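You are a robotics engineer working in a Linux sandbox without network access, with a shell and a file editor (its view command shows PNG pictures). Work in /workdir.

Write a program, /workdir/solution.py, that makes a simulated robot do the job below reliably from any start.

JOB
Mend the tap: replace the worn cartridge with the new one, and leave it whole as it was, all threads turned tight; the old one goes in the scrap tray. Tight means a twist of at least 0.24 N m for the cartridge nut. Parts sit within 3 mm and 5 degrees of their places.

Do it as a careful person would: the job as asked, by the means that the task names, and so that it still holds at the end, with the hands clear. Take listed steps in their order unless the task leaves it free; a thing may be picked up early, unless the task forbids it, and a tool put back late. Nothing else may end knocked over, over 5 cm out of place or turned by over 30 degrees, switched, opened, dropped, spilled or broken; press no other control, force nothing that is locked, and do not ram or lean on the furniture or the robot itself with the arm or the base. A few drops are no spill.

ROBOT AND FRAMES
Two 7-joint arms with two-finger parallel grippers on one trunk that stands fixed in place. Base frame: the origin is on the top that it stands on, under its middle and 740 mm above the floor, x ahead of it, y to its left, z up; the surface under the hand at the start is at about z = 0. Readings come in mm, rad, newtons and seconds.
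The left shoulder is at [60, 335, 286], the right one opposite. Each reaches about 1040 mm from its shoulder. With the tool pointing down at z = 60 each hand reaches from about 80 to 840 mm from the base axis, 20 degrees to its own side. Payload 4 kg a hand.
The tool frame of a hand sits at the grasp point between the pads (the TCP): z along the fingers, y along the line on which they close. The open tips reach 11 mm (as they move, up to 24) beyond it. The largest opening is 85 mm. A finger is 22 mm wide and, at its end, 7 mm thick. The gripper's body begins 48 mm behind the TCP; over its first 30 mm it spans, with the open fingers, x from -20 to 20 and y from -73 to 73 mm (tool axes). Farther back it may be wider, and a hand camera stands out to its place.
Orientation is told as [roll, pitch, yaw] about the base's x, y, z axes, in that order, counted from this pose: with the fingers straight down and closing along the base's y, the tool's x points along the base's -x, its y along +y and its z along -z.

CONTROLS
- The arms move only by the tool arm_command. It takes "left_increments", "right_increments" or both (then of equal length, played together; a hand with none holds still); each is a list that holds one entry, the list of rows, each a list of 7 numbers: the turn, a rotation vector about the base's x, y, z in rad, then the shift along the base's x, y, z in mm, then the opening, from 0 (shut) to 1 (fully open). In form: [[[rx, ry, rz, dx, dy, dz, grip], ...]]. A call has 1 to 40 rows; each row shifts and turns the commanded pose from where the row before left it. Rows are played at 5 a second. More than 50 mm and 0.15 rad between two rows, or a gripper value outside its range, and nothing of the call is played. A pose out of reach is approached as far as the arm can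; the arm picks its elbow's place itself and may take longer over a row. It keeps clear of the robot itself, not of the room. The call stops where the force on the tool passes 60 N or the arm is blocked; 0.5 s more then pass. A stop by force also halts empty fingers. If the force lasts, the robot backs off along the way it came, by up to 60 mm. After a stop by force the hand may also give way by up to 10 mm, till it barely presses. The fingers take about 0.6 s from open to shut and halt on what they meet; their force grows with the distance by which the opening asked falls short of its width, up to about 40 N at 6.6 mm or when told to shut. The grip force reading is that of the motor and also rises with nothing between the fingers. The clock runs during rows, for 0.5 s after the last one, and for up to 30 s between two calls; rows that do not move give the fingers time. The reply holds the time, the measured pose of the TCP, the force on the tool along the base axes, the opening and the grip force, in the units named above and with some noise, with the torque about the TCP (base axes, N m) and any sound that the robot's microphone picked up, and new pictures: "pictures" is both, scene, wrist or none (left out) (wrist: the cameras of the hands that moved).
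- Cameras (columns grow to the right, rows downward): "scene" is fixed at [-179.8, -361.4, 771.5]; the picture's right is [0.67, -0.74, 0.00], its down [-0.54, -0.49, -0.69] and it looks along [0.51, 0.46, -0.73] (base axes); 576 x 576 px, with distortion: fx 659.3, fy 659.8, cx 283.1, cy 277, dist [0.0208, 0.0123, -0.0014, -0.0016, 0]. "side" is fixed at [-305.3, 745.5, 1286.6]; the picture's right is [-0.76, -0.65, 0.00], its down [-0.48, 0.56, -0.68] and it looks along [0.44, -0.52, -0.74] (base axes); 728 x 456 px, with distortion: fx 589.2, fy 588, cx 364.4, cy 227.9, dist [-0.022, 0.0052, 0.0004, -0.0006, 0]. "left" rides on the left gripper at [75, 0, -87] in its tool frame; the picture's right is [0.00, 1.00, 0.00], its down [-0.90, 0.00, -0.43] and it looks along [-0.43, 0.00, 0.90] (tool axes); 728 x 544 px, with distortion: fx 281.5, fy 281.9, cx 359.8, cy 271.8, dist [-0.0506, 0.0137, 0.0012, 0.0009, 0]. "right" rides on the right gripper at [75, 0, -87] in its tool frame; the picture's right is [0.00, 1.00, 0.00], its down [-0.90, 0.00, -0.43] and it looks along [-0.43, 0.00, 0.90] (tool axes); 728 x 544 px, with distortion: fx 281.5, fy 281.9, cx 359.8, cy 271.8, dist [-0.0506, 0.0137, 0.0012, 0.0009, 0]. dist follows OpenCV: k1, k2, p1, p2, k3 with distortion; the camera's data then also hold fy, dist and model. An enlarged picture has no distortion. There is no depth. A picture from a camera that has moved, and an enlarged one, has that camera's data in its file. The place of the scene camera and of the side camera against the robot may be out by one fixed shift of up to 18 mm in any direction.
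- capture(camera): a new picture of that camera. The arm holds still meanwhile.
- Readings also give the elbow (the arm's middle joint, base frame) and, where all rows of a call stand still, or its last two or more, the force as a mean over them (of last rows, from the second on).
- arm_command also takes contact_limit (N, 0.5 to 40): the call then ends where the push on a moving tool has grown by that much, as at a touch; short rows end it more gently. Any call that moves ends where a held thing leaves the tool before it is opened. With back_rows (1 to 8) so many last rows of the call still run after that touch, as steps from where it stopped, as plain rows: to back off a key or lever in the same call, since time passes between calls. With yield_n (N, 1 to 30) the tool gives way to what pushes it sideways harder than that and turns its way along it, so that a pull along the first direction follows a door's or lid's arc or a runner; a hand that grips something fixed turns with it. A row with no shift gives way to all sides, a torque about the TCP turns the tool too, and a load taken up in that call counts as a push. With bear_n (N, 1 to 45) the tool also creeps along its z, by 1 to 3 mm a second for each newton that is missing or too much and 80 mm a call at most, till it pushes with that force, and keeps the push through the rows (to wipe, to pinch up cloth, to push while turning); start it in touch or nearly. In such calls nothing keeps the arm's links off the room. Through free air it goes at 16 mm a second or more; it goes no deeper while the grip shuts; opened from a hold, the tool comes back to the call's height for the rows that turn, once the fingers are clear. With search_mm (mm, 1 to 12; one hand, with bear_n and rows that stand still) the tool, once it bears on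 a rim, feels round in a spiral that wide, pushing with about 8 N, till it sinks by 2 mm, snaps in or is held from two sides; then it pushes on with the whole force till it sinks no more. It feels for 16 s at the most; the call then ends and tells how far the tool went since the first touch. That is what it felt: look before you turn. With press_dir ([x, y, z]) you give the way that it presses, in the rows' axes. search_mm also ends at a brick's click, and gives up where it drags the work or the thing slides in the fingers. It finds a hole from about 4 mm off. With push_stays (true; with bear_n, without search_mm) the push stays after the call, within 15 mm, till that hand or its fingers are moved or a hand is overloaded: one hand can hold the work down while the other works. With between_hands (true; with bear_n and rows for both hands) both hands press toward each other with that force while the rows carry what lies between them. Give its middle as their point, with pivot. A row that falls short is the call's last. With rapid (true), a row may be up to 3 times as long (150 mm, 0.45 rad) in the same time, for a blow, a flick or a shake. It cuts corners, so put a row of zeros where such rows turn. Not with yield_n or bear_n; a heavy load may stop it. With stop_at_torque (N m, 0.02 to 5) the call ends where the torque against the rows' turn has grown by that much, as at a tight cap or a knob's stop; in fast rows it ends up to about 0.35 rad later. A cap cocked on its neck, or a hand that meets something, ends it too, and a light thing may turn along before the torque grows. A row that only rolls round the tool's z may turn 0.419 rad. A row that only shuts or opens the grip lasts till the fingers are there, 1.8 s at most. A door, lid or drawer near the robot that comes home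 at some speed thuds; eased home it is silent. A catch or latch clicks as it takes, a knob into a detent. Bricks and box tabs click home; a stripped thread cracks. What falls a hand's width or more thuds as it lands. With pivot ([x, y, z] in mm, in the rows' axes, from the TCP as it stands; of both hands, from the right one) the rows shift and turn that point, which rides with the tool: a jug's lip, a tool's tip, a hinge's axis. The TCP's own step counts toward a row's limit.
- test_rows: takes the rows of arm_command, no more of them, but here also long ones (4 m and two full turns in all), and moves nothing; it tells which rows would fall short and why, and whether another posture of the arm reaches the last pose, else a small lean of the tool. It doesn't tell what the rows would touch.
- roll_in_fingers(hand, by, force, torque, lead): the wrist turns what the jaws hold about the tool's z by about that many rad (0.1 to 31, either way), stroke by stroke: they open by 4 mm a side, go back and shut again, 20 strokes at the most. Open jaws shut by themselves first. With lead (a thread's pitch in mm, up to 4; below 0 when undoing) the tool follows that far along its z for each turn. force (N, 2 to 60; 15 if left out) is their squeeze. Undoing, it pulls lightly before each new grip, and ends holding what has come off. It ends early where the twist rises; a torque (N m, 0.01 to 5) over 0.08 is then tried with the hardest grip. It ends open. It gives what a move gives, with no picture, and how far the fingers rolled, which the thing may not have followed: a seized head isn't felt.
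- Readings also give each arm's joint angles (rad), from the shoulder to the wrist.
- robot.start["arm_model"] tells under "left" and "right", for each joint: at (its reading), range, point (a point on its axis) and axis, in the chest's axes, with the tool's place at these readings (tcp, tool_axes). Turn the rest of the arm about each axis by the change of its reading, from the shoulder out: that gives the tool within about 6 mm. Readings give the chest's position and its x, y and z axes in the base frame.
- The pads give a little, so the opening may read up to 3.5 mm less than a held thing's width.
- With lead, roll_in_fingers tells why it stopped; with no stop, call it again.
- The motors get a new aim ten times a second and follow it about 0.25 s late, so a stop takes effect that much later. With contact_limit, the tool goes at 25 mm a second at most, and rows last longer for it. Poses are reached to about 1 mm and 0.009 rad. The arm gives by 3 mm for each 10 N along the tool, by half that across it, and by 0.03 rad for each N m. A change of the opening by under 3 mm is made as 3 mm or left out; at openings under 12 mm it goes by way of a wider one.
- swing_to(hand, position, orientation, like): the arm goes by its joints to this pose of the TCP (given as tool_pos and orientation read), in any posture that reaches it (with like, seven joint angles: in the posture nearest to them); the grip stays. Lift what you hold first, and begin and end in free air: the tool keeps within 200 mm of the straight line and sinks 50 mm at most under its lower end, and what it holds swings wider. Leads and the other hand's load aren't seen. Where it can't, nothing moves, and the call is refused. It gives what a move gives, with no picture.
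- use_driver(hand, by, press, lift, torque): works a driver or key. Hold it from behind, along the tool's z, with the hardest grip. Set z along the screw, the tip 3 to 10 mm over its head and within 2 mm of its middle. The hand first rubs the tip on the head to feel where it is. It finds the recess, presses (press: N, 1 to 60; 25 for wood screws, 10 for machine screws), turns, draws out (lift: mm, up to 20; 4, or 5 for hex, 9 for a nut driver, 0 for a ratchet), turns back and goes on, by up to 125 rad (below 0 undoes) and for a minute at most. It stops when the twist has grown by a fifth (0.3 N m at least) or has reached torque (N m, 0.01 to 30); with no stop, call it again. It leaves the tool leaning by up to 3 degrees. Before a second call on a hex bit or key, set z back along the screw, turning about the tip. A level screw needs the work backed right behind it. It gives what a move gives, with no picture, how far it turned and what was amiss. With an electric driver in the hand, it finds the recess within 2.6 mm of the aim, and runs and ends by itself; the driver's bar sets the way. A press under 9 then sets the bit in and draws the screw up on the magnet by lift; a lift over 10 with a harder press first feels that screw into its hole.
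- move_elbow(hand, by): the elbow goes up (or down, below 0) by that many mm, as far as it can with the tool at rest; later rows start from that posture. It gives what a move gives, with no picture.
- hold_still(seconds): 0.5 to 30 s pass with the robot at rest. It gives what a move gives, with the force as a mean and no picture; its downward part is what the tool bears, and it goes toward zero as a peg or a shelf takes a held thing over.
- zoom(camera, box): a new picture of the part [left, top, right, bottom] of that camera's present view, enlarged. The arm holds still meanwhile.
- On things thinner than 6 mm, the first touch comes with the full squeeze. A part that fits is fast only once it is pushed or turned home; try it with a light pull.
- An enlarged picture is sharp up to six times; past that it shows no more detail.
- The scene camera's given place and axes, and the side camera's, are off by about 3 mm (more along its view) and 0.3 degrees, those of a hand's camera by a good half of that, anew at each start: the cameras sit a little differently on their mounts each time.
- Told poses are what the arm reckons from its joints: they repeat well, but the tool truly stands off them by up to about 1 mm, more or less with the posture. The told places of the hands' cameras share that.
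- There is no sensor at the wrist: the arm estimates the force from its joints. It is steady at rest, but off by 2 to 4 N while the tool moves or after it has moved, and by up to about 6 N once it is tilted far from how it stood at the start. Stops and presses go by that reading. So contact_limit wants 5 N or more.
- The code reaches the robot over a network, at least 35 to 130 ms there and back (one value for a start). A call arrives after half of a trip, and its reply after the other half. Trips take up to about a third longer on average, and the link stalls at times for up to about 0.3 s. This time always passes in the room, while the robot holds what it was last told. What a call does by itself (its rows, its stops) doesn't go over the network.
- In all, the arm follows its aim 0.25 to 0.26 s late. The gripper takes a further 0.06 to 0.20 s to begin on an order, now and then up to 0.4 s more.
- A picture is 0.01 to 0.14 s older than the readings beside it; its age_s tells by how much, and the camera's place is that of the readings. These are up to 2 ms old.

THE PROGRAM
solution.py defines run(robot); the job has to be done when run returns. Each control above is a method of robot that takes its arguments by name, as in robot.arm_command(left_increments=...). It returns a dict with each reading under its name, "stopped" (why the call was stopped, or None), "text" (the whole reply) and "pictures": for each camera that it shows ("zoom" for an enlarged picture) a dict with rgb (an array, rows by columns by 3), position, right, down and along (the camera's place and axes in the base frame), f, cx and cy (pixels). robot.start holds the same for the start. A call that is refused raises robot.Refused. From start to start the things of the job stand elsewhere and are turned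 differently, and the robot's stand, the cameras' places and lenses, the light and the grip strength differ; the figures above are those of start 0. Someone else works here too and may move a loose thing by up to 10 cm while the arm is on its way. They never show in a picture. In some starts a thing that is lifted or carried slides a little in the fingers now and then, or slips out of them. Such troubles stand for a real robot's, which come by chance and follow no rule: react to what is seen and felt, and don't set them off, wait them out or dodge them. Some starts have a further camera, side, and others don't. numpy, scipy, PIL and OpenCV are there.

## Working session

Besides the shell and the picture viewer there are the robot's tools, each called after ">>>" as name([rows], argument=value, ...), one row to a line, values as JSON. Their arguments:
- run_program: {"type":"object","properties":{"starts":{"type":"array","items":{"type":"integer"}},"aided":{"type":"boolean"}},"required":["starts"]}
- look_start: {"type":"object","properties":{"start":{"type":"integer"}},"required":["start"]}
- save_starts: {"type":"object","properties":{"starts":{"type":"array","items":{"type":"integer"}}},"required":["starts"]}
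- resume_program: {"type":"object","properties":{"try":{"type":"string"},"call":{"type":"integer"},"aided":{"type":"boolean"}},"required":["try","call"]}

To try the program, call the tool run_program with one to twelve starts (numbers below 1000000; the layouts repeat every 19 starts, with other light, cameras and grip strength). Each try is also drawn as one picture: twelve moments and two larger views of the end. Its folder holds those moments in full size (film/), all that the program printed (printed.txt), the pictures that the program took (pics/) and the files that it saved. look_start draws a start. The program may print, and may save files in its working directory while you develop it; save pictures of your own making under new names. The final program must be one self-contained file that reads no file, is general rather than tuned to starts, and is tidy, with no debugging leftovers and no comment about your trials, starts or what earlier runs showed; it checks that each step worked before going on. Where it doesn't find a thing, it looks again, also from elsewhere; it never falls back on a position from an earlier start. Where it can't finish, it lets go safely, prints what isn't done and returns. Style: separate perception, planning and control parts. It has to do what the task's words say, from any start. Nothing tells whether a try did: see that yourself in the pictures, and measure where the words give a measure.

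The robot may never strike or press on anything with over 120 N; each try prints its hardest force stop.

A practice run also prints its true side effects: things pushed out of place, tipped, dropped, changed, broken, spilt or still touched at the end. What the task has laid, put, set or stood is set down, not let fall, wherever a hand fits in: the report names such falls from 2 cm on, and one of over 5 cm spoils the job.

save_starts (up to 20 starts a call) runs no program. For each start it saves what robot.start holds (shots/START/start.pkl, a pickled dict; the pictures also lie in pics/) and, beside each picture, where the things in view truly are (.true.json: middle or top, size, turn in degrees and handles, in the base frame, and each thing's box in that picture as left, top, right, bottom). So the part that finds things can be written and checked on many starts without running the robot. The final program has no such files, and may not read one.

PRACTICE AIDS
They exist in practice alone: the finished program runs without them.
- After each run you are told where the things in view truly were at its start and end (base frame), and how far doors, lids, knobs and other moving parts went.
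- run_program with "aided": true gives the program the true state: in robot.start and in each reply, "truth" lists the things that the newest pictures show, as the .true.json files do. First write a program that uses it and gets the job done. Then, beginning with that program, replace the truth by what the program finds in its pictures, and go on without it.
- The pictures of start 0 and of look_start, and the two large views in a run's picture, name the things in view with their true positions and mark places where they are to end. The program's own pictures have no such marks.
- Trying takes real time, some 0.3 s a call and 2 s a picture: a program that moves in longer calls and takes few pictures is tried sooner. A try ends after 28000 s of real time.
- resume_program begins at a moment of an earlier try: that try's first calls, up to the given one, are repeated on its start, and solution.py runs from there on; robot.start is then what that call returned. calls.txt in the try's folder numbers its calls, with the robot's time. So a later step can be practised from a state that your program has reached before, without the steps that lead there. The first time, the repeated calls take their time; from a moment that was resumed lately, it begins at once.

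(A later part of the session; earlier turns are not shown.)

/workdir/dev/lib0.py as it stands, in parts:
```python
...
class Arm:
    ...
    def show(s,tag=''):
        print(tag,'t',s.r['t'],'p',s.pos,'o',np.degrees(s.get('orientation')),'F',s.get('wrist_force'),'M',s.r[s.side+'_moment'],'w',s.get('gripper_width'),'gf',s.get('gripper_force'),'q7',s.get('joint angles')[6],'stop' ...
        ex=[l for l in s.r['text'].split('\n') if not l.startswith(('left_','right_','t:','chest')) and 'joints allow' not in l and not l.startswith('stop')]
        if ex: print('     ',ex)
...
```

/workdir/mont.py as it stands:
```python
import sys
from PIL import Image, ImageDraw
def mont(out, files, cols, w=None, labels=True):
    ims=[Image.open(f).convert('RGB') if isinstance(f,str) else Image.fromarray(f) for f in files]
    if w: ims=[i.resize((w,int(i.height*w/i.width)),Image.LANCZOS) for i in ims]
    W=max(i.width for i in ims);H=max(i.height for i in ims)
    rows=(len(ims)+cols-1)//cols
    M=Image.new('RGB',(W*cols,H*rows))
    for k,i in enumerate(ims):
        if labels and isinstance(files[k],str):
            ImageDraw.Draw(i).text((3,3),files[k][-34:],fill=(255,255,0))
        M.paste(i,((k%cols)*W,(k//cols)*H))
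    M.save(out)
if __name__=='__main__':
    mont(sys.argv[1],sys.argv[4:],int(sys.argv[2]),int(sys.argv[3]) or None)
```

```bash
cd /workdir; cat > dev/show.sh <<'E'
#!/bin/bash
# show.sh run [from-pattern] : the log without plain moves
f=$(ls -d /workdir/runs/$1*/ | head -1)log.txt
sed -n "/${2:-.}/,\$p" $f | grep -vE '^    t[0-9]+ . arm_ \{\} .*\]  $' | sed -E 's/ q\[[^]]*\]//; s/stopped in row ([0-9]+) \([a-z]+ hand\): /STOP\1 /; s/the force on the tool changed.*asked; the commanded/touch/' | cut -c1-${3:-190}
E
chmod +x dev/show.sh; dev/show.sh 022_start4 "step 2 done"; echo; dev/show.sh 022_start1 "step 2 done" | head -100
```

```text
== step 2 done (take off the dome cover) call 107 t=146
  grasp ('NUT', ('w34 p0 c0.0', '(270.79 -29.96 151.37|y-119.9 t0.0)')) [0.6s]
  #12 standing NUT (270.71 -29.91 122.00|y60.1 t0.0) s=0.87  [0.2s]
    t154 r arm_ {'contact_limit': 9} (270.97 -30.10 150.92|y-120.0 t0.3) w50.5 F[-0.8 -0.5 -1.1]  
    t219 r roll {'by': -30.787608005179976, 'force': 30, 'lead': -1.0} (269.89 -30.06 153.62|y111.0 t0.8) w51.2 F[ 0.1 -1.9 -0.6]  ['fingers rolled: -13.439', 'strokes: 5']
    t254 r roll {'by': -30.787608005179976, 'force': 30, 'lead': -1.0} (269.74 -30.70 159.42|y100.6 t0.5) w34.0 F[-0.3 -1.9 -2.2] it has come off its thread and is still held ['fingers rolle
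    t257 r arm_ {} (270.04 -31.00 220.12|y100.6 t0.5) w0.0 F[-1.  -0.7 -1.5] STOP10 the held thing left the tool; the commanded pose is now the measured ['heard: thud']
Trying again: the cartridge nut has slipped out of the fingers.
  #13 anyhow NUT (271.64 -30.31 123.11|y-122.4 t16.7) s=0.37  [10.7s]
  grasp ('NUT', None) [0.0s]
  grasp ('NUT', ('w34 p15 c0.0', '(267.96 -29.86 152.00|y178.5 t1.8)')) [0.3s]
  #14 near NUT (273.24 -30.54 124.19|y-118.3 t6.0) s=0.45  [0.1s]
  grasp ('NUT', ('w34 p0 c0.0', '(270.22 -30.06 153.40|y-178.2 t174.0)')) [0.7s]
  #15 near NUT (277.74 -34.17 133.69|y-117.3 t10.6) s=0.41  [0.1s]
  grasp ('NUT', None) [0.1s]
  grasp ('NUT', None) [0.7s]
Could not unscrew the nut: there is no way to take hold of the cartridge nut.
Not done: unscrew the nut; put the worn cartridge in the scrap tray; put in the new cartridge; screw the nut tight; push on the dome cover; push on the lever.
real 659s cpu 29s calls 81

== step 2 done (take off the dome cover) call 87 t=109
  grasp ('NUT', ('w34 p0 c0.0', '(319.93 120.15 151.37|y-120.2 t0.0)')) [0.4s]
  #10 standing NUT (320.15 120.28 122.00|y59.9 t0.0) s=0.87  [0.2s]
    t117 r arm_ {'contact_limit': 9} (319.76 121.26 151.32|y-120.2 t0.3) w50.6 F[-0.9 -0.8  0.5]  
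    t188 r roll {'by': -30.787608005179976, 'force': 30, 'lead': -1.0} (319.89 119.61 153.52|y80.2 t0.6) w51.2 F[-0.5 -1.8 -0.6]  ['fingers rolled: -12.933', 'strokes: 6']
    t252 r roll {'by': -30.787608005179976, 'force': 30, 'lead': -1.0} (320.13 120.25 154.11|y-91.3 t0.8) w50.6 F[-1.3 -1.5  0.8] it turns too hard, or the strokes slip, at about 1.33 N m ['
    t265 r roll {'by': -30.787608005179976, 'force': 30, 'lead': -1.0} (320.33 119.55 154.11|y-91.2 t0.8) w52.8 F[-0.8 -2.3 -1.4] it turns too hard, or the strokes slip, at about 1.29 N m ['
Trying again: the nut does not come off its thread.
  grasp ('NUT', ('w34 p0 c0.0', '(320.15 120.28 151.37|y-120.1 t0.0)')) [0.3s]
  #11 standing NUT (319.52 119.08 122.00|y22.4 t0.0) s=0.65  [0.2s]
  grasp ('NUT', ('w34 p0 c0.0', '(319.52 119.08 151.37|y-97.6 t0.0)')) [0.3s]
  #12 standing NUT (320.17 118.76 122.00|y82.3 t0.0) s=0.64  [0.2s]
    t277 r arm_ {'contact_limit': 9} (320.36 119.06 151.41|y-97.4 t0.3) w50.9 F[-0.6 -1.5  0.5]  
    t291 r roll {'by': -30.787608005179976, 'force': 30, 'lead': -1.0} (319.94 118.66 151.21|y-92.7 t0.0) w51.8 F[-1.4 -0.4 -0.4] it turns too hard, or the strokes slip, at about 1.10 N m ['
    t309 r roll {'by': -30.787608005179976, 'force': 30, 'lead': -1.0} (320.41 120.35 155.81|y77.0 t0.0) w34.9 F[-1.1 -2.6 -2.8] it has come off its thread and is still held ['fingers rolled
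  #13 held NUT (319.77 120.13 189.63|y-162.3 t0.0) s=0.77 moved [ 0.48  0.11 -3.17] [ 0.04  0.02 -0.49] [0.3s]
  #14 held NUT (520.22 -139.76 11.99|y-0.0 t0.0) s=0.79 moved [-0.02  0.04  0.01] [ 0.03 -0.06 -0.15] [0.3s]
    t326 r arm_ {'contact_limit': 6} (520.03 -139.71 26.33|y-120.9 t0.1) w34.9 F[-2.8 -1.1  4.3]  
  lower_to -0.21 (520.44 -139.47 -0.21|y-0.0 t0.0) [4.4s]
  #15 standing NUT (520.59 -138.84 -0.00|y60.0 t0.0) s=0.81  [0.2s]
== step 3 done (unscrew the nut) call 128 t=328
  grasp ('WORN', ('w24 p0 c0.0', '(319.93 120.15 151.95|y-112.7 t0.0)')) [0.1s]
  #16 standing WORN (320.21 120.20 87.00|y-3.7 t0.0) s=0.68  [0.2s]
    t337 r arm_ {'contact_limit': 9} (320.42 120.19 152.06|y-116.1 t0.0) w40.3 F[-2.  -0.5  0.6]  
  #17 held WORN (320.12 118.49 144.94|y-2.4 t0.6) s=0.67 moved [-1.07  0.06  2.12] [-0.06 -0.67 -1.3 ] [0.3s]
  #18 held WORN (178.81 17.55 16.21|y-0.6 t0.0) s=0.71 moved [ 0.21  0.02 -0.44] [-0.08 -0.15 -1.46] [0.2s]
    t350 r arm_ {'contact_limit': 6} (179.49 17.58 69.66|y-117.2 t1.2) w24.0 F[-2.3 -2.2  0. ] STOP7 touch  
  lower_to -1.39 (179.21 17.52 2.61|y-2.1 t0.0) [4.0s]
  #19 standing WORN (179.46 18.75 4.00|y-3.8 t0.0) s=0.64  [0.3s]
== step 4 done (put the worn cartridge in the scrap tray) call 148 t=352
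  grasp ('NEW', ('w24 p0 c0.0', '(298.92 -89.21 64.95|y-139.6 t0.0)')) [0.1s]
  #20 standing NEW (299.19 -89.23 -0.00|y19.5 t0.0) s=0.70  [0.2s]
    t358 r arm_ {'contact_limit': 9} (299.09 -89.76 64.80|y-138.1 t0.4) w40.3 F[-2.  -0.3  0.1]  
  #21 held NEW (298.25 -90.94 57.88|y18.4 t0.8) s=0.73 moved [-1.28  0.11  2.08] [-0.09 -0.79  0.99] [0.3s]
  #22 held NEW (321.48 120.43 133.57|y-0.2 t0.2) s=0.73 moved [ 0.12  0.03 -0.21] [-0.02  0.09 -0.03] [0.3s]
    t375 r arm_ {'contact_limit': 6} (321.01 121.09 153.37|y-156.4 t1.0) w24.0 F[-2.8 -2.   1.8]  
  lower_to -1.43 (319.60 120.54 85.57|y-0.1 t0.0) [9.3s]
  #23 near NEW (320.53 120.53 85.78|y0.1 t0.3) s=0.71  [0.1s]
== step 5 done (put in the new cartridge) call 169 t=377
  grasp ('NUT', ('w34 p0 c0.0', '(520.59 -138.84 29.37|y-120.0 t0.0)')) [0.8s]
  #24 standing NUT (520.71 -139.00 -0.00|y60.0 t0.0) s=0.81  [0.2s]
    t386 r arm_ {'contact_limit': 9} (520.81 -139.49 29.16|y-119.7 t0.0) w50.6 F[-1.5 -0.2 -1.5]  
  #25 held NUT (520.71 -139.92 59.09|y-0.6 t0.9) s=0.70 moved [-1.84  0.08  0.43] [ 0.02 -0.86  0.51] [0.3s]
  #26 held NUT (320.14 119.59 147.31|y-0.3 t0.0) s=0.75 moved [ 0.17  0.04 -0.24] [0.03 0.09 0.32] [0.2s]
    t402 r arm_ {'contact_limit': 6} (320.44 120.02 154.58|y-119.7 t1.1) w33.9 F[-1.3 -0.8  2.4] STOP13 touch 
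  lower_to 2.51 (320.11 119.65 124.51|y-0.3 t0.0) [6.7s]
  #27 near NUT (320.27 119.80 124.70|y-0.1 t0.3) s=0.88  [0.1s]
  grasp ('NUT', ('w34 p0 c0.0', '(319.93 120.15 153.88|y-120.2 t0.0)')) [0.2s]
  #28 standing NUT (319.96 119.94 124.51|y59.9 t0.0) s=0.87  [0.2s]
    t410 r arm_ {'contact_limit': 9} (319.59 119.11 152.91|y-120.2 t0.1) w49.9 F[-0.5 -0.6  0.8]  
    t464 r roll {'by': 12.566370614359172, 'force': 30, 'lead': 1.0, 'torque': 0.5} (319.21 119.39 152.72|y59.7 t0.0) w51.2 F[-2.6 -0.1 -1.7]  ['fingers rolled: 12.566', 'strokes: 5']
    t507 r roll {'by': 12.566370614359172, 'force': 30, 'lead': 1.0, 'torque': 0.5} (320.08 119.76 151.82|y93.9 t0.3) w51.2 F[ 0.  -1.  -0.3] the twist at the wrist rose to the torque asked 
  #29 standing NUT (319.91 119.91 122.00|y32.3 t0.0) s=0.77  [0.2s]
  #30 near NUT (319.93 119.63 122.29|y-27.7 t1.3) s=0.82  [0.1s]
== step 6 done (screw the nut tight) call 205 t=509
  grasp ('DOME', ('w48 p0 c0.0', '(520.21 -19.53 25.36|y-82.5 t0.0)')) [0.6s]
  #31 standing DOME (520.28 -19.48 -0.00|y30.0 t0.0) s=0.80  [0.1s]
    t521 r arm_ {'contact_limit': 9} (519.98 -19.91 24.82|y-82.7 t0.0) w64.0 F[-3.7 -1.3  0. ]  
  #32 held DOME (519.95 -19.52 59.86|y26.0 t0.4) s=0.73 moved [-0.15  0.05  0.49] [-0.06  0.46  3.97] [0.2s]
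  #33 held DOME (319.75 119.86 146.10|y24.7 t0.0) s=0.78 moved [ 0.13  0.03 -0.13] [-0.06  0.24  5.15] [0.2s]
  #34 held DOME (320.53 120.56 147.32|y-31.4 t0.0) s=0.79 moved [ 0.05  0.01 -0.09] [-0.02  0.07  1.25] [0.2s]
    t539 r arm_ {'contact_limit': 6} (319.61 119.51 151.01|y-132.1 t0.5) w47.7 F[-1.3 -1.   4.4]  
  lower_to 0.92 (320.15 119.98 126.12|y-29.8 t0.0) [6.1s]
    t541 r arm_ {'bear_n': 28, 'press_dir': [0, 0, -1]} (320.92 120.20 146.91|y-132.2 t0.9) w47.4 F[-0.9 -6.2 27.7]  
Trying again: the hand ended 17 mm and 0.01 rad from its aim.
  grasp ('DOME', ('w48 p0 c0.0', '(319.93 120.15 150.56|y-82.7 t0.0)')) [2.6s]
  #35 standing DOME (320.07 119.67 125.20|y-30.6 t0.0) s=0.76  [0.1s]
    t556 r arm_ {'contact_limit': 9} (320.26 119.20 151.16|y-82.6 t0.0) w63.7 F[-1.5 -1.5  0.7]  
  #36 held DOME (320.41 120.43 185.86|y-33.9 t0.9) s=0.78 moved [ 0.56  0.06 -0.68] [-0.06  0.81  3.7 ] [0.2s]
  #37 held DOME (320.95 119.88 147.72|y-34.7 t0.0) s=0.81 moved [ 0.09  0.01 -0.11] [-0.05  0.09  4.25] [0.2s]
  #38 held DOME (319.28 120.17 146.54|y-32.4 t0.0) s=0.83 moved [-0.01  0.01 -0.01] [-0.03 -0.05  2.42] [0.2s]
    t572 r arm_ {'contact_limit': 6} (320.19 120.79 151.58|y-72.1 t0.4) w48.0 F[-2.6 -0.7  1.1] STOP12 touch 
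  lower_to 1.13 (320.42 120.08 126.33|y-30.2 t0.0) [6.9s]
    t574 r arm_ {'bear_n': 28, 'press_dir': [0, 0, -1]} (319.59 122.09 140.08|y-72.3 t0.2) w47.7 F[-5.8 -4.5 23.5]  ['heard: snap']
Trying again: the hand ended 13 mm and 0.01 rad from its aim.
  grasp ('DOME', ('w48 p0 c0.0', '(319.93 120.15 150.56|y-82.7 t0.0)')) [2.4s]
  #39 standing DOME (320.24 120.34 125.20|y-30.5 t0.0) s=0.72  [0.1s]
    t587 r arm_ {'contact_limit': 9} (319.94 119.55 149.43|y-82.6 t0.4) w63.7 F[-1.2 -2.   0.2]  
    t593 r arm_ {} (320.25 120.25 211.33|y-82.6 t0.4) w47.4 F[-1.  -1.7 -0.3]  ['heard: pop']
  #40 held DOME (320.48 119.75 185.53|y-31.3 t0.7) s=0.81 moved [-0.31  0.08  0.52] [-0.03  0.74  1.22] [0.2s]
  #41 held DOME (319.25 120.37 146.67|y-90.9 t0.0) s=0.81 moved [ 0.05  0.03 -0.1 ] [-0.01  0.05  0.59] [0.2s]
    t603 r arm_ {'contact_limit': 6} (320.90 120.58 152.01|y-140.5 t0.3) w47.4 F[-1.  -0.6  1.7] STOP13 touch 
  lower_to 0.87 (320.32 119.91 126.07|y-89.9 t0.0) [9.1s]
    t605 r arm_ {'bear_n': 28, 'press_dir': [0, 0, -1]} (321.09 121.37 148.31|y-140.6 t0.0) w46.4 F[-5.2 -6.3 27.2]  ['heard: snap']
Trying again: the hand ended 16 mm and 0.01 rad from its aim.
  grasp ('DOME', ('w48 p0 c0.0', '(319.93 120.15 150.56|y-82.7 t0.0)')) [2.5s]
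  #42 standing DOME (320.37 119.99 125.20|y-90.4 t0.0) s=0.75  [0.1s]
    t620 r arm_ {'contact_limit': 9} (320.45 120.05 150.59|y-82.9 t0.1) w63.7 F[-3.2 -0.8  0.9]  
    t624 r arm_ {} (320.26 120.15 211.29|y-82.8 t0.1) w46.4 F[-0.8 -1.1 -1. ]  ['heard: pop']
  #43 held DOME (320.31 120.13 185.33|y-93.0 t0.6) s=0.79 moved [-0.15  0.08  0.26] [-0.03  0.62  2.77] [0.2s]
  #44 held DOME (320.54 120.10 147.17|y-93.1 t0.0) s=0.79 moved [ 0.1   0.02 -0.11] [-0.03  0.11  2.95] [0.2s]
    t632 r arm_ {'contact_limit': 6} (320.20 120.56 151.70|y-77.2 t0.7) w46.4 F[-1.1 -2.2  3.5]  
  lower_to 0.77 (320.33 120.46 125.97|y-90.3 t0.0) [9.3s]
    t634 r arm_ {'bear_n': 28, 'press_dir': [0, 0, -1]} (320.00 120.56 148.80|y-77.4 t0.6) w46.4 F[-5.8 -9.3 27.8]  ['heard: snap']
Trying again: the hand ended 15 mm and 0.00 rad from its aim.
  grasp ('DOME', ('w48 p0 c0.0', '(319.93 120.15 150.56|y-82.7 t0.0)')) [2.5s]
  #45 standing DOME (320.17 120.41 125.20|y-90.5 t0.0) s=0.72  [0.1s]
    t648 r arm_ {'contact_limit': 9} (320.68 120.34 150.68|y-82.7 t0.0) w63.7 F[-1.  -1.3 -0.2]  
    t654 r arm_ {} (319.79 120.44 210.69|y-82.7 t0.5) w47.4 F[-0.7 -1.   0.1]  ['heard: pop']
  #46 held DOME (319.65 120.41 184.96|y-92.7 t0.7) s=0.80 moved [-0.21  0.07  1.08] [-0.05  0.8   2.59] [0.2s]
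```

```bash
cd /workdir && grep -E " roll " runs/022_start1/log.txt | sed -E "s/\{'by[^}]*\}//" | cut -c1-330; sed -n '/t539 /,/t556 /p' runs/022_start1/log.txt | cut -c1-150; cd runs/022_start1; python3 ../../mont.py ../../m.png 4 380 f10_* f11_* f12_* f13_* f16_* f35_* ../022_start4/f14* ../022_start4/f15*
```

```text
    t188 r roll  (319.89 119.61 153.52|y80.2 t0.6) w51.2 F[-0.5 -1.8 -0.6] q[ 0.54  0.87 -1.    1.44  0.76  1.25  2.92]  ['fingers rolled: -12.933', 'strokes: 6']
    t252 r roll  (320.13 120.25 154.11|y-91.3 t0.8) w50.6 F[-1.3 -1.5  0.8] q[ 0.87  0.67 -0.3   1.45  0.22  1.06  0.33] it turns too hard, or the strokes slip, at about 1.33 N m ['fingers rolled: -6.458', 'strokes: 6']
    t265 r roll  (320.33 119.55 154.11|y-91.2 t0.8) w52.8 F[-0.8 -2.3 -1.4] q[ 0.87  0.67 -0.31  1.45  0.22  1.07  0.33] it turns too hard, or the strokes slip, at about 1.29 N m ['fingers rolled: -0.105', 'strokes: 2']
    t291 r roll  (319.94 118.66 151.21|y-92.7 t0.0) w51.8 F[-1.4 -0.4 -0.4] q[ 0.86  0.66 -0.31  1.48  0.22  1.03  0.3 ] it turns too hard, or the strokes slip, at about 1.10 N m ['fingers rolled: -0.105', 'strokes: 2']
    t309 r roll  (320.41 120.35 155.81|y77.0 t0.0) w34.9 F[-1.1 -2.6 -2.8] q[ 0.52  0.88 -1.04  1.44  0.78  1.26  2.85] it has come off its thread and is still held ['fingers rolled: -2.985', 'strokes: 3']
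    t464 r roll  (319.21 119.39 152.72|y59.7 t0.0) w51.2 F[-2.6 -0.1 -1.7] q[ 1.4   0.69  0.59  1.49 -0.41  1.09 -2.81]  ['fingers rolled: 12.566', 'strokes: 5']
    t507 r roll  (320.08 119.76 151.82|y93.9 t0.3) w51.2 F[ 0.  -1.  -0.3] q[ 1.32  0.67  0.47  1.48 -0.32  1.07 -2.29] the twist at the wrist rose to the torque asked for ['fingers rolled: 6.074', 'strokes: 4']
    t539 r arm_ {'contact_limit': 6} (319.61 119.51 151.01|y-132.1 t0.5) w47.7 F[-1.3 -1.   4.4] q[ 1.    0.65 -0.07  1.47  0.04  1.04 -0.24]  
  lower_to 0.92 (320.15 119.98 126.12|y-29.8 t0.0) [6.1s]
    t541 r arm_ {'bear_n': 28, 'press_dir': [0, 0, -1]} (320.92 120.20 146.91|y-132.2 t0.9) w47.4 F[-0.9 -6.2 27.7] q[ 0.99  0.65 -0.07  1.48  0.03  1
    t543 r arm_ {} (320.72 119.80 147.11|y-132.2 t0.9) w63.7 F[ 0.1 -0.3  0.8] q[ 0.99  0.65 -0.07  1.48  0.03  1.02 -0.23]  
    t544 r arm_ {} (319.92 118.91 190.51|y-132.3 t0.7) w63.7 F[-1.6 -1.4 -1.9] q[ 0.99  0.6  -0.07  1.41  0.04  1.14 -0.24]  
Trying again: the hand ended 17 mm and 0.01 rad from its aim.
    t545 r arm_ {} (320.21 118.62 190.41|y-132.3 t0.7) w71.7 F[-1.7 -1.7 -0.3] q[ 1.    0.6  -0.07  1.41  0.04  1.15 -0.24]  
    t547 r arm_ {} (320.51 119.32 250.81|y-132.2 t0.7) w71.7 F[-3.  -2.   0.9] q[ 1.    0.55 -0.07  1.29  0.04  1.31 -0.24]  
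  grasp ('DOME', ('w48 p0 c0.0', '(319.93 120.15 150.56|y-82.7 t0.0)')) [2.6s]
    t552 r arm_ {} (320.08 120.29 210.61|y-82.9 t0.3) w71.7 F[-1.1 -1.1 -1.5] q[ 0.88  0.6  -0.28  1.37  0.16  1.2   0.52]  
    t553 r arm_ {} (319.98 120.19 210.21|y-82.9 t0.3) w63.7 F[-1.7 -1.4 -0.3] q[ 0.88  0.6  -0.28  1.37  0.16  1.2   0.52]  
  #35 standing DOME (320.07 119.67 125.20|y-30.6 t0.0) s=0.76  [0.1s]
    t554 r arm_ {} (319.66 119.40 182.26|y-82.6 t0.1) w63.7 F[-0.9 -1.3  0.4] q[ 0.88  0.62 -0.28  1.43  0.18  1.11  0.52]  
    t556 r arm_ {'contact_limit': 9} (320.26 119.20 151.16|y-82.6 t0.0) w63.7 F[-1.5 -1.5  0.7] q[ 0.88  0.66 -0.27  1.48  0.19  1.03  0.5 ]  Traceback (most recent call last):
  File "/workdir/runs/022_start1/../../mont.py", line 15, in <module>
    mont(sys.argv[1],sys.argv[4:],int(sys.argv[2]),int(sys.argv[3]) or None)
    ~~~~^^^^^^^^^^^^^^^^^^^^^^^^^^^^^^^^^^^^^^^^^^^^^^^^^^^^^^^^^^^^^^^^^^^^
  File "/workdir/runs/022_start1/../../mont.py", line 4, in mont
    ims=[Image.open(f).convert('RGB') if isinstance(f,str) else Image.fromarray(f) for f in files]
         ~~~~~~~~~~^^^
    raise UnidentifiedImageError(msg)
PIL.UnidentifiedImageError: cannot identify image file '../022_start4/f14.pkl'
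```

```bash
cd /workdir/runs/022_start1; python3 ../../mont.py ../../m.png 4 380 f10_* f11_* f12_* f13_* f16_* f35_* ../022_start4/f14_* ../022_start4/f15_*; ls ../022_start4/film
```

```text
00_0s.png
01_18s.png
02_30s.png
03_48s.png
04_63s.png
05_80s.png
06_93s.png
07_117s.png
08_131s.png
09_155s.png
10_254s.png
11_305s.png
```

View /workdir/m.png

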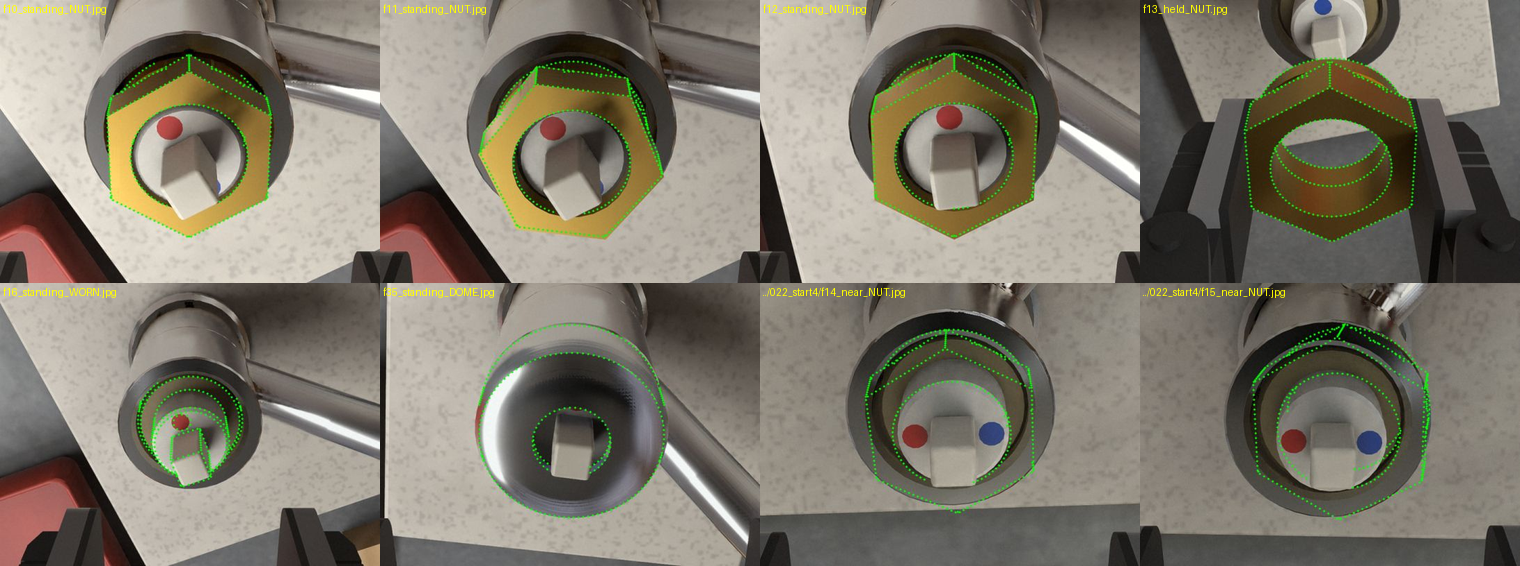

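```bash
cd /workdir && dev/show.sh 022_start1 "t632 " 170 | grep -vE "grasp|'contact_limit': 9"; ls runs/022_start1/film; grep -h -B2 -A2 "snap" runs/0{0,1}*/printed.txt | cut -c1-200 | head -40
```

```text
    t632 r arm_ {'contact_limit': 6} (320.20 120.56 151.70|y-77.2 t0.7) w46.4 F[-1.1 -2.2  3.5]  
  lower_to 0.77 (320.33 120.46 125.97|y-90.3 t0.0) [9.3s]
    t634 r arm_ {'bear_n': 28, 'press_dir': [0, 0, -1]} (320.00 120.56 148.80|y-77.4 t0.6) w46.4 F[-5.8 -9.3 27.8]  ['heard: snap']
Trying again: the hand ended 15 mm and 0.00 rad from its aim.
  #45 standing DOME (320.17 120.41 125.20|y-90.5 t0.0) s=0.72  [0.1s]
    t654 r arm_ {} (319.79 120.44 210.69|y-82.7 t0.5) w47.4 F[-0.7 -1.   0.1]  ['heard: pop']
  #46 held DOME (319.65 120.41 184.96|y-92.7 t0.7) s=0.80 moved [-0.21  0.07  1.08] [-0.05  0.8   2.59] [0.2s]
  #47 held DOME (320.48 119.31 146.72|y-92.8 t0.1) s=0.80 moved [ 0.07  0.02 -0.1 ] [-0.05  0.07  2.97] [0.1s]
    t662 r arm_ {'contact_limit': 6} (320.07 120.55 152.19|y-77.1 t0.4) w47.4 F[-1.7 -1.9  0.4] STOP13 touch 
  lower_to 1.02 (320.08 120.43 126.22|y-90.1 t0.0) [10.1s]
    t664 r arm_ {'bear_n': 28, 'press_dir': [0, 0, -1]} (319.56 120.85 149.19|y-77.0 t0.0) w46.4 F[-5.1 -8.6 27.1]  ['heard: snap']
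Trying again: the hand ended 15 mm and 0.01 rad from its aim.
  #48 standing DOME (320.21 120.28 125.20|y-90.4 t0.0) s=0.74  [0.1s]
    t683 r arm_ {} (320.72 120.07 210.60|y-82.9 t0.0) w47.4 F[-1.6  0.9 -0.7]  ['heard: pop']
  #49 held DOME (320.27 120.03 184.61|y-93.7 t0.8) s=0.79 moved [0.2  0.07 0.32] [-0.04  0.84  3.52] [0.2s]
  #50 held DOME (319.62 120.14 146.82|y-94.2 t0.0) s=0.79 moved [ 0.08  0.02 -0.13] [-0.05  0.04  4.15] [0.2s]
  #51 held DOME (320.69 120.48 147.67|y-92.1 t0.0) s=0.82 moved [-0.02  0.    0.01] [-0.02 -0.03  2.03] [0.2s]
    t693 r arm_ {'contact_limit': 6} (320.06 120.34 151.66|y-73.1 t0.8) w47.4 F[-1.2 -0.2  0.9] STOP12 touch 
  lower_to 0.97 (320.02 120.31 126.17|y-90.1 t0.0) [8.6s]
    t695 r arm_ {'bear_n': 28, 'press_dir': [0, 0, -1]} (319.45 121.34 147.56|y-73.1 t0.5) w46.4 F[-5.3 -7.6 27.9]  ['heard: snap']
Trying again: the hand ended 16 mm and 0.00 rad from its aim.
  #52 standing DOME (320.35 120.19 125.20|y-90.3 t0.0) s=0.73  [0.1s]
    t714 r arm_ {} (320.54 120.07 210.68|y-82.9 t0.3) w47.7 F[-1.4 -1.4 -0.5]  ['heard: pop']
  #53 held DOME (320.35 120.34 184.78|y-93.1 t0.7) s=0.81 moved [-0.08  0.07  0.44] [-0.04  0.74  2.97] [0.2s]
  #54 held DOME (319.65 120.92 147.49|y-93.4 t0.0) s=0.79 moved [ 0.07  0.02 -0.12] [-0.04  0.08  3.42] [0.2s]
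    t723 r arm_ {'contact_limit': 6} (320.51 120.22 151.90|y-76.5 t1.0) w47.7 F[-1.5 -0.9  1.2] STOP13 touch 
  lower_to 1.19 (320.33 120.49 126.39|y-90.2 t0.0) [8.0s]
    t725 r arm_ {'bear_n': 28, 'press_dir': [0, 0, -1]} (320.31 121.41 147.21|y-76.4 t0.6) w46.4 F[-6.4 -7.5 28.7]  
Trying again: the hand ended 16 mm and 0.01 rad from its aim.
Could not push on the dome cover: it did not work in 7 tries.
Not done: push on the dome cover; push on the lever.
real 1582s cpu 46s calls 260
00_0s.png
01_20s.png
02_50s.png
03_70s.png
04_91s.png
05_110s.png
06_266s.png
07_326s.png
08_405s.png
09_534s.png
10_657s.png
11_732s.png
on t 504.4 p [320.1  20.3 167.3] o [ 0.17 -0.11 -0.29] F [ 0.   0.7 12.6] M [-0.13, 0.36, -0.08] w 44.5 gf 38.5 q7 1.48 stop 
on t 505.6 p [319.9  20.  166.5] o [ 0.17 -0.23 -0.4 ] F [-0.9 -0.5 16.3] M [-0.04, 0.27, -0.15] w 44.5 gf 38.2 q7 1.477 stop 
      ['heard: snap']
   truth: dome cover [319.0, 20.0, 135.0] y-83.0 t0 z[126.0, 145.0]; tap lever [289.0, 16.0, 160.0] y-83.0 t0 z[144.0, 176.0]
off t 507.1 p [319.9  20.  166.5] o [ 0.06 -0.23 -0.4 ] F [-0.1  2.2  7.5] M [-0.05, 0.18, -0.14] w 44.5 gf 37.9 q7 1.477 stop 
```

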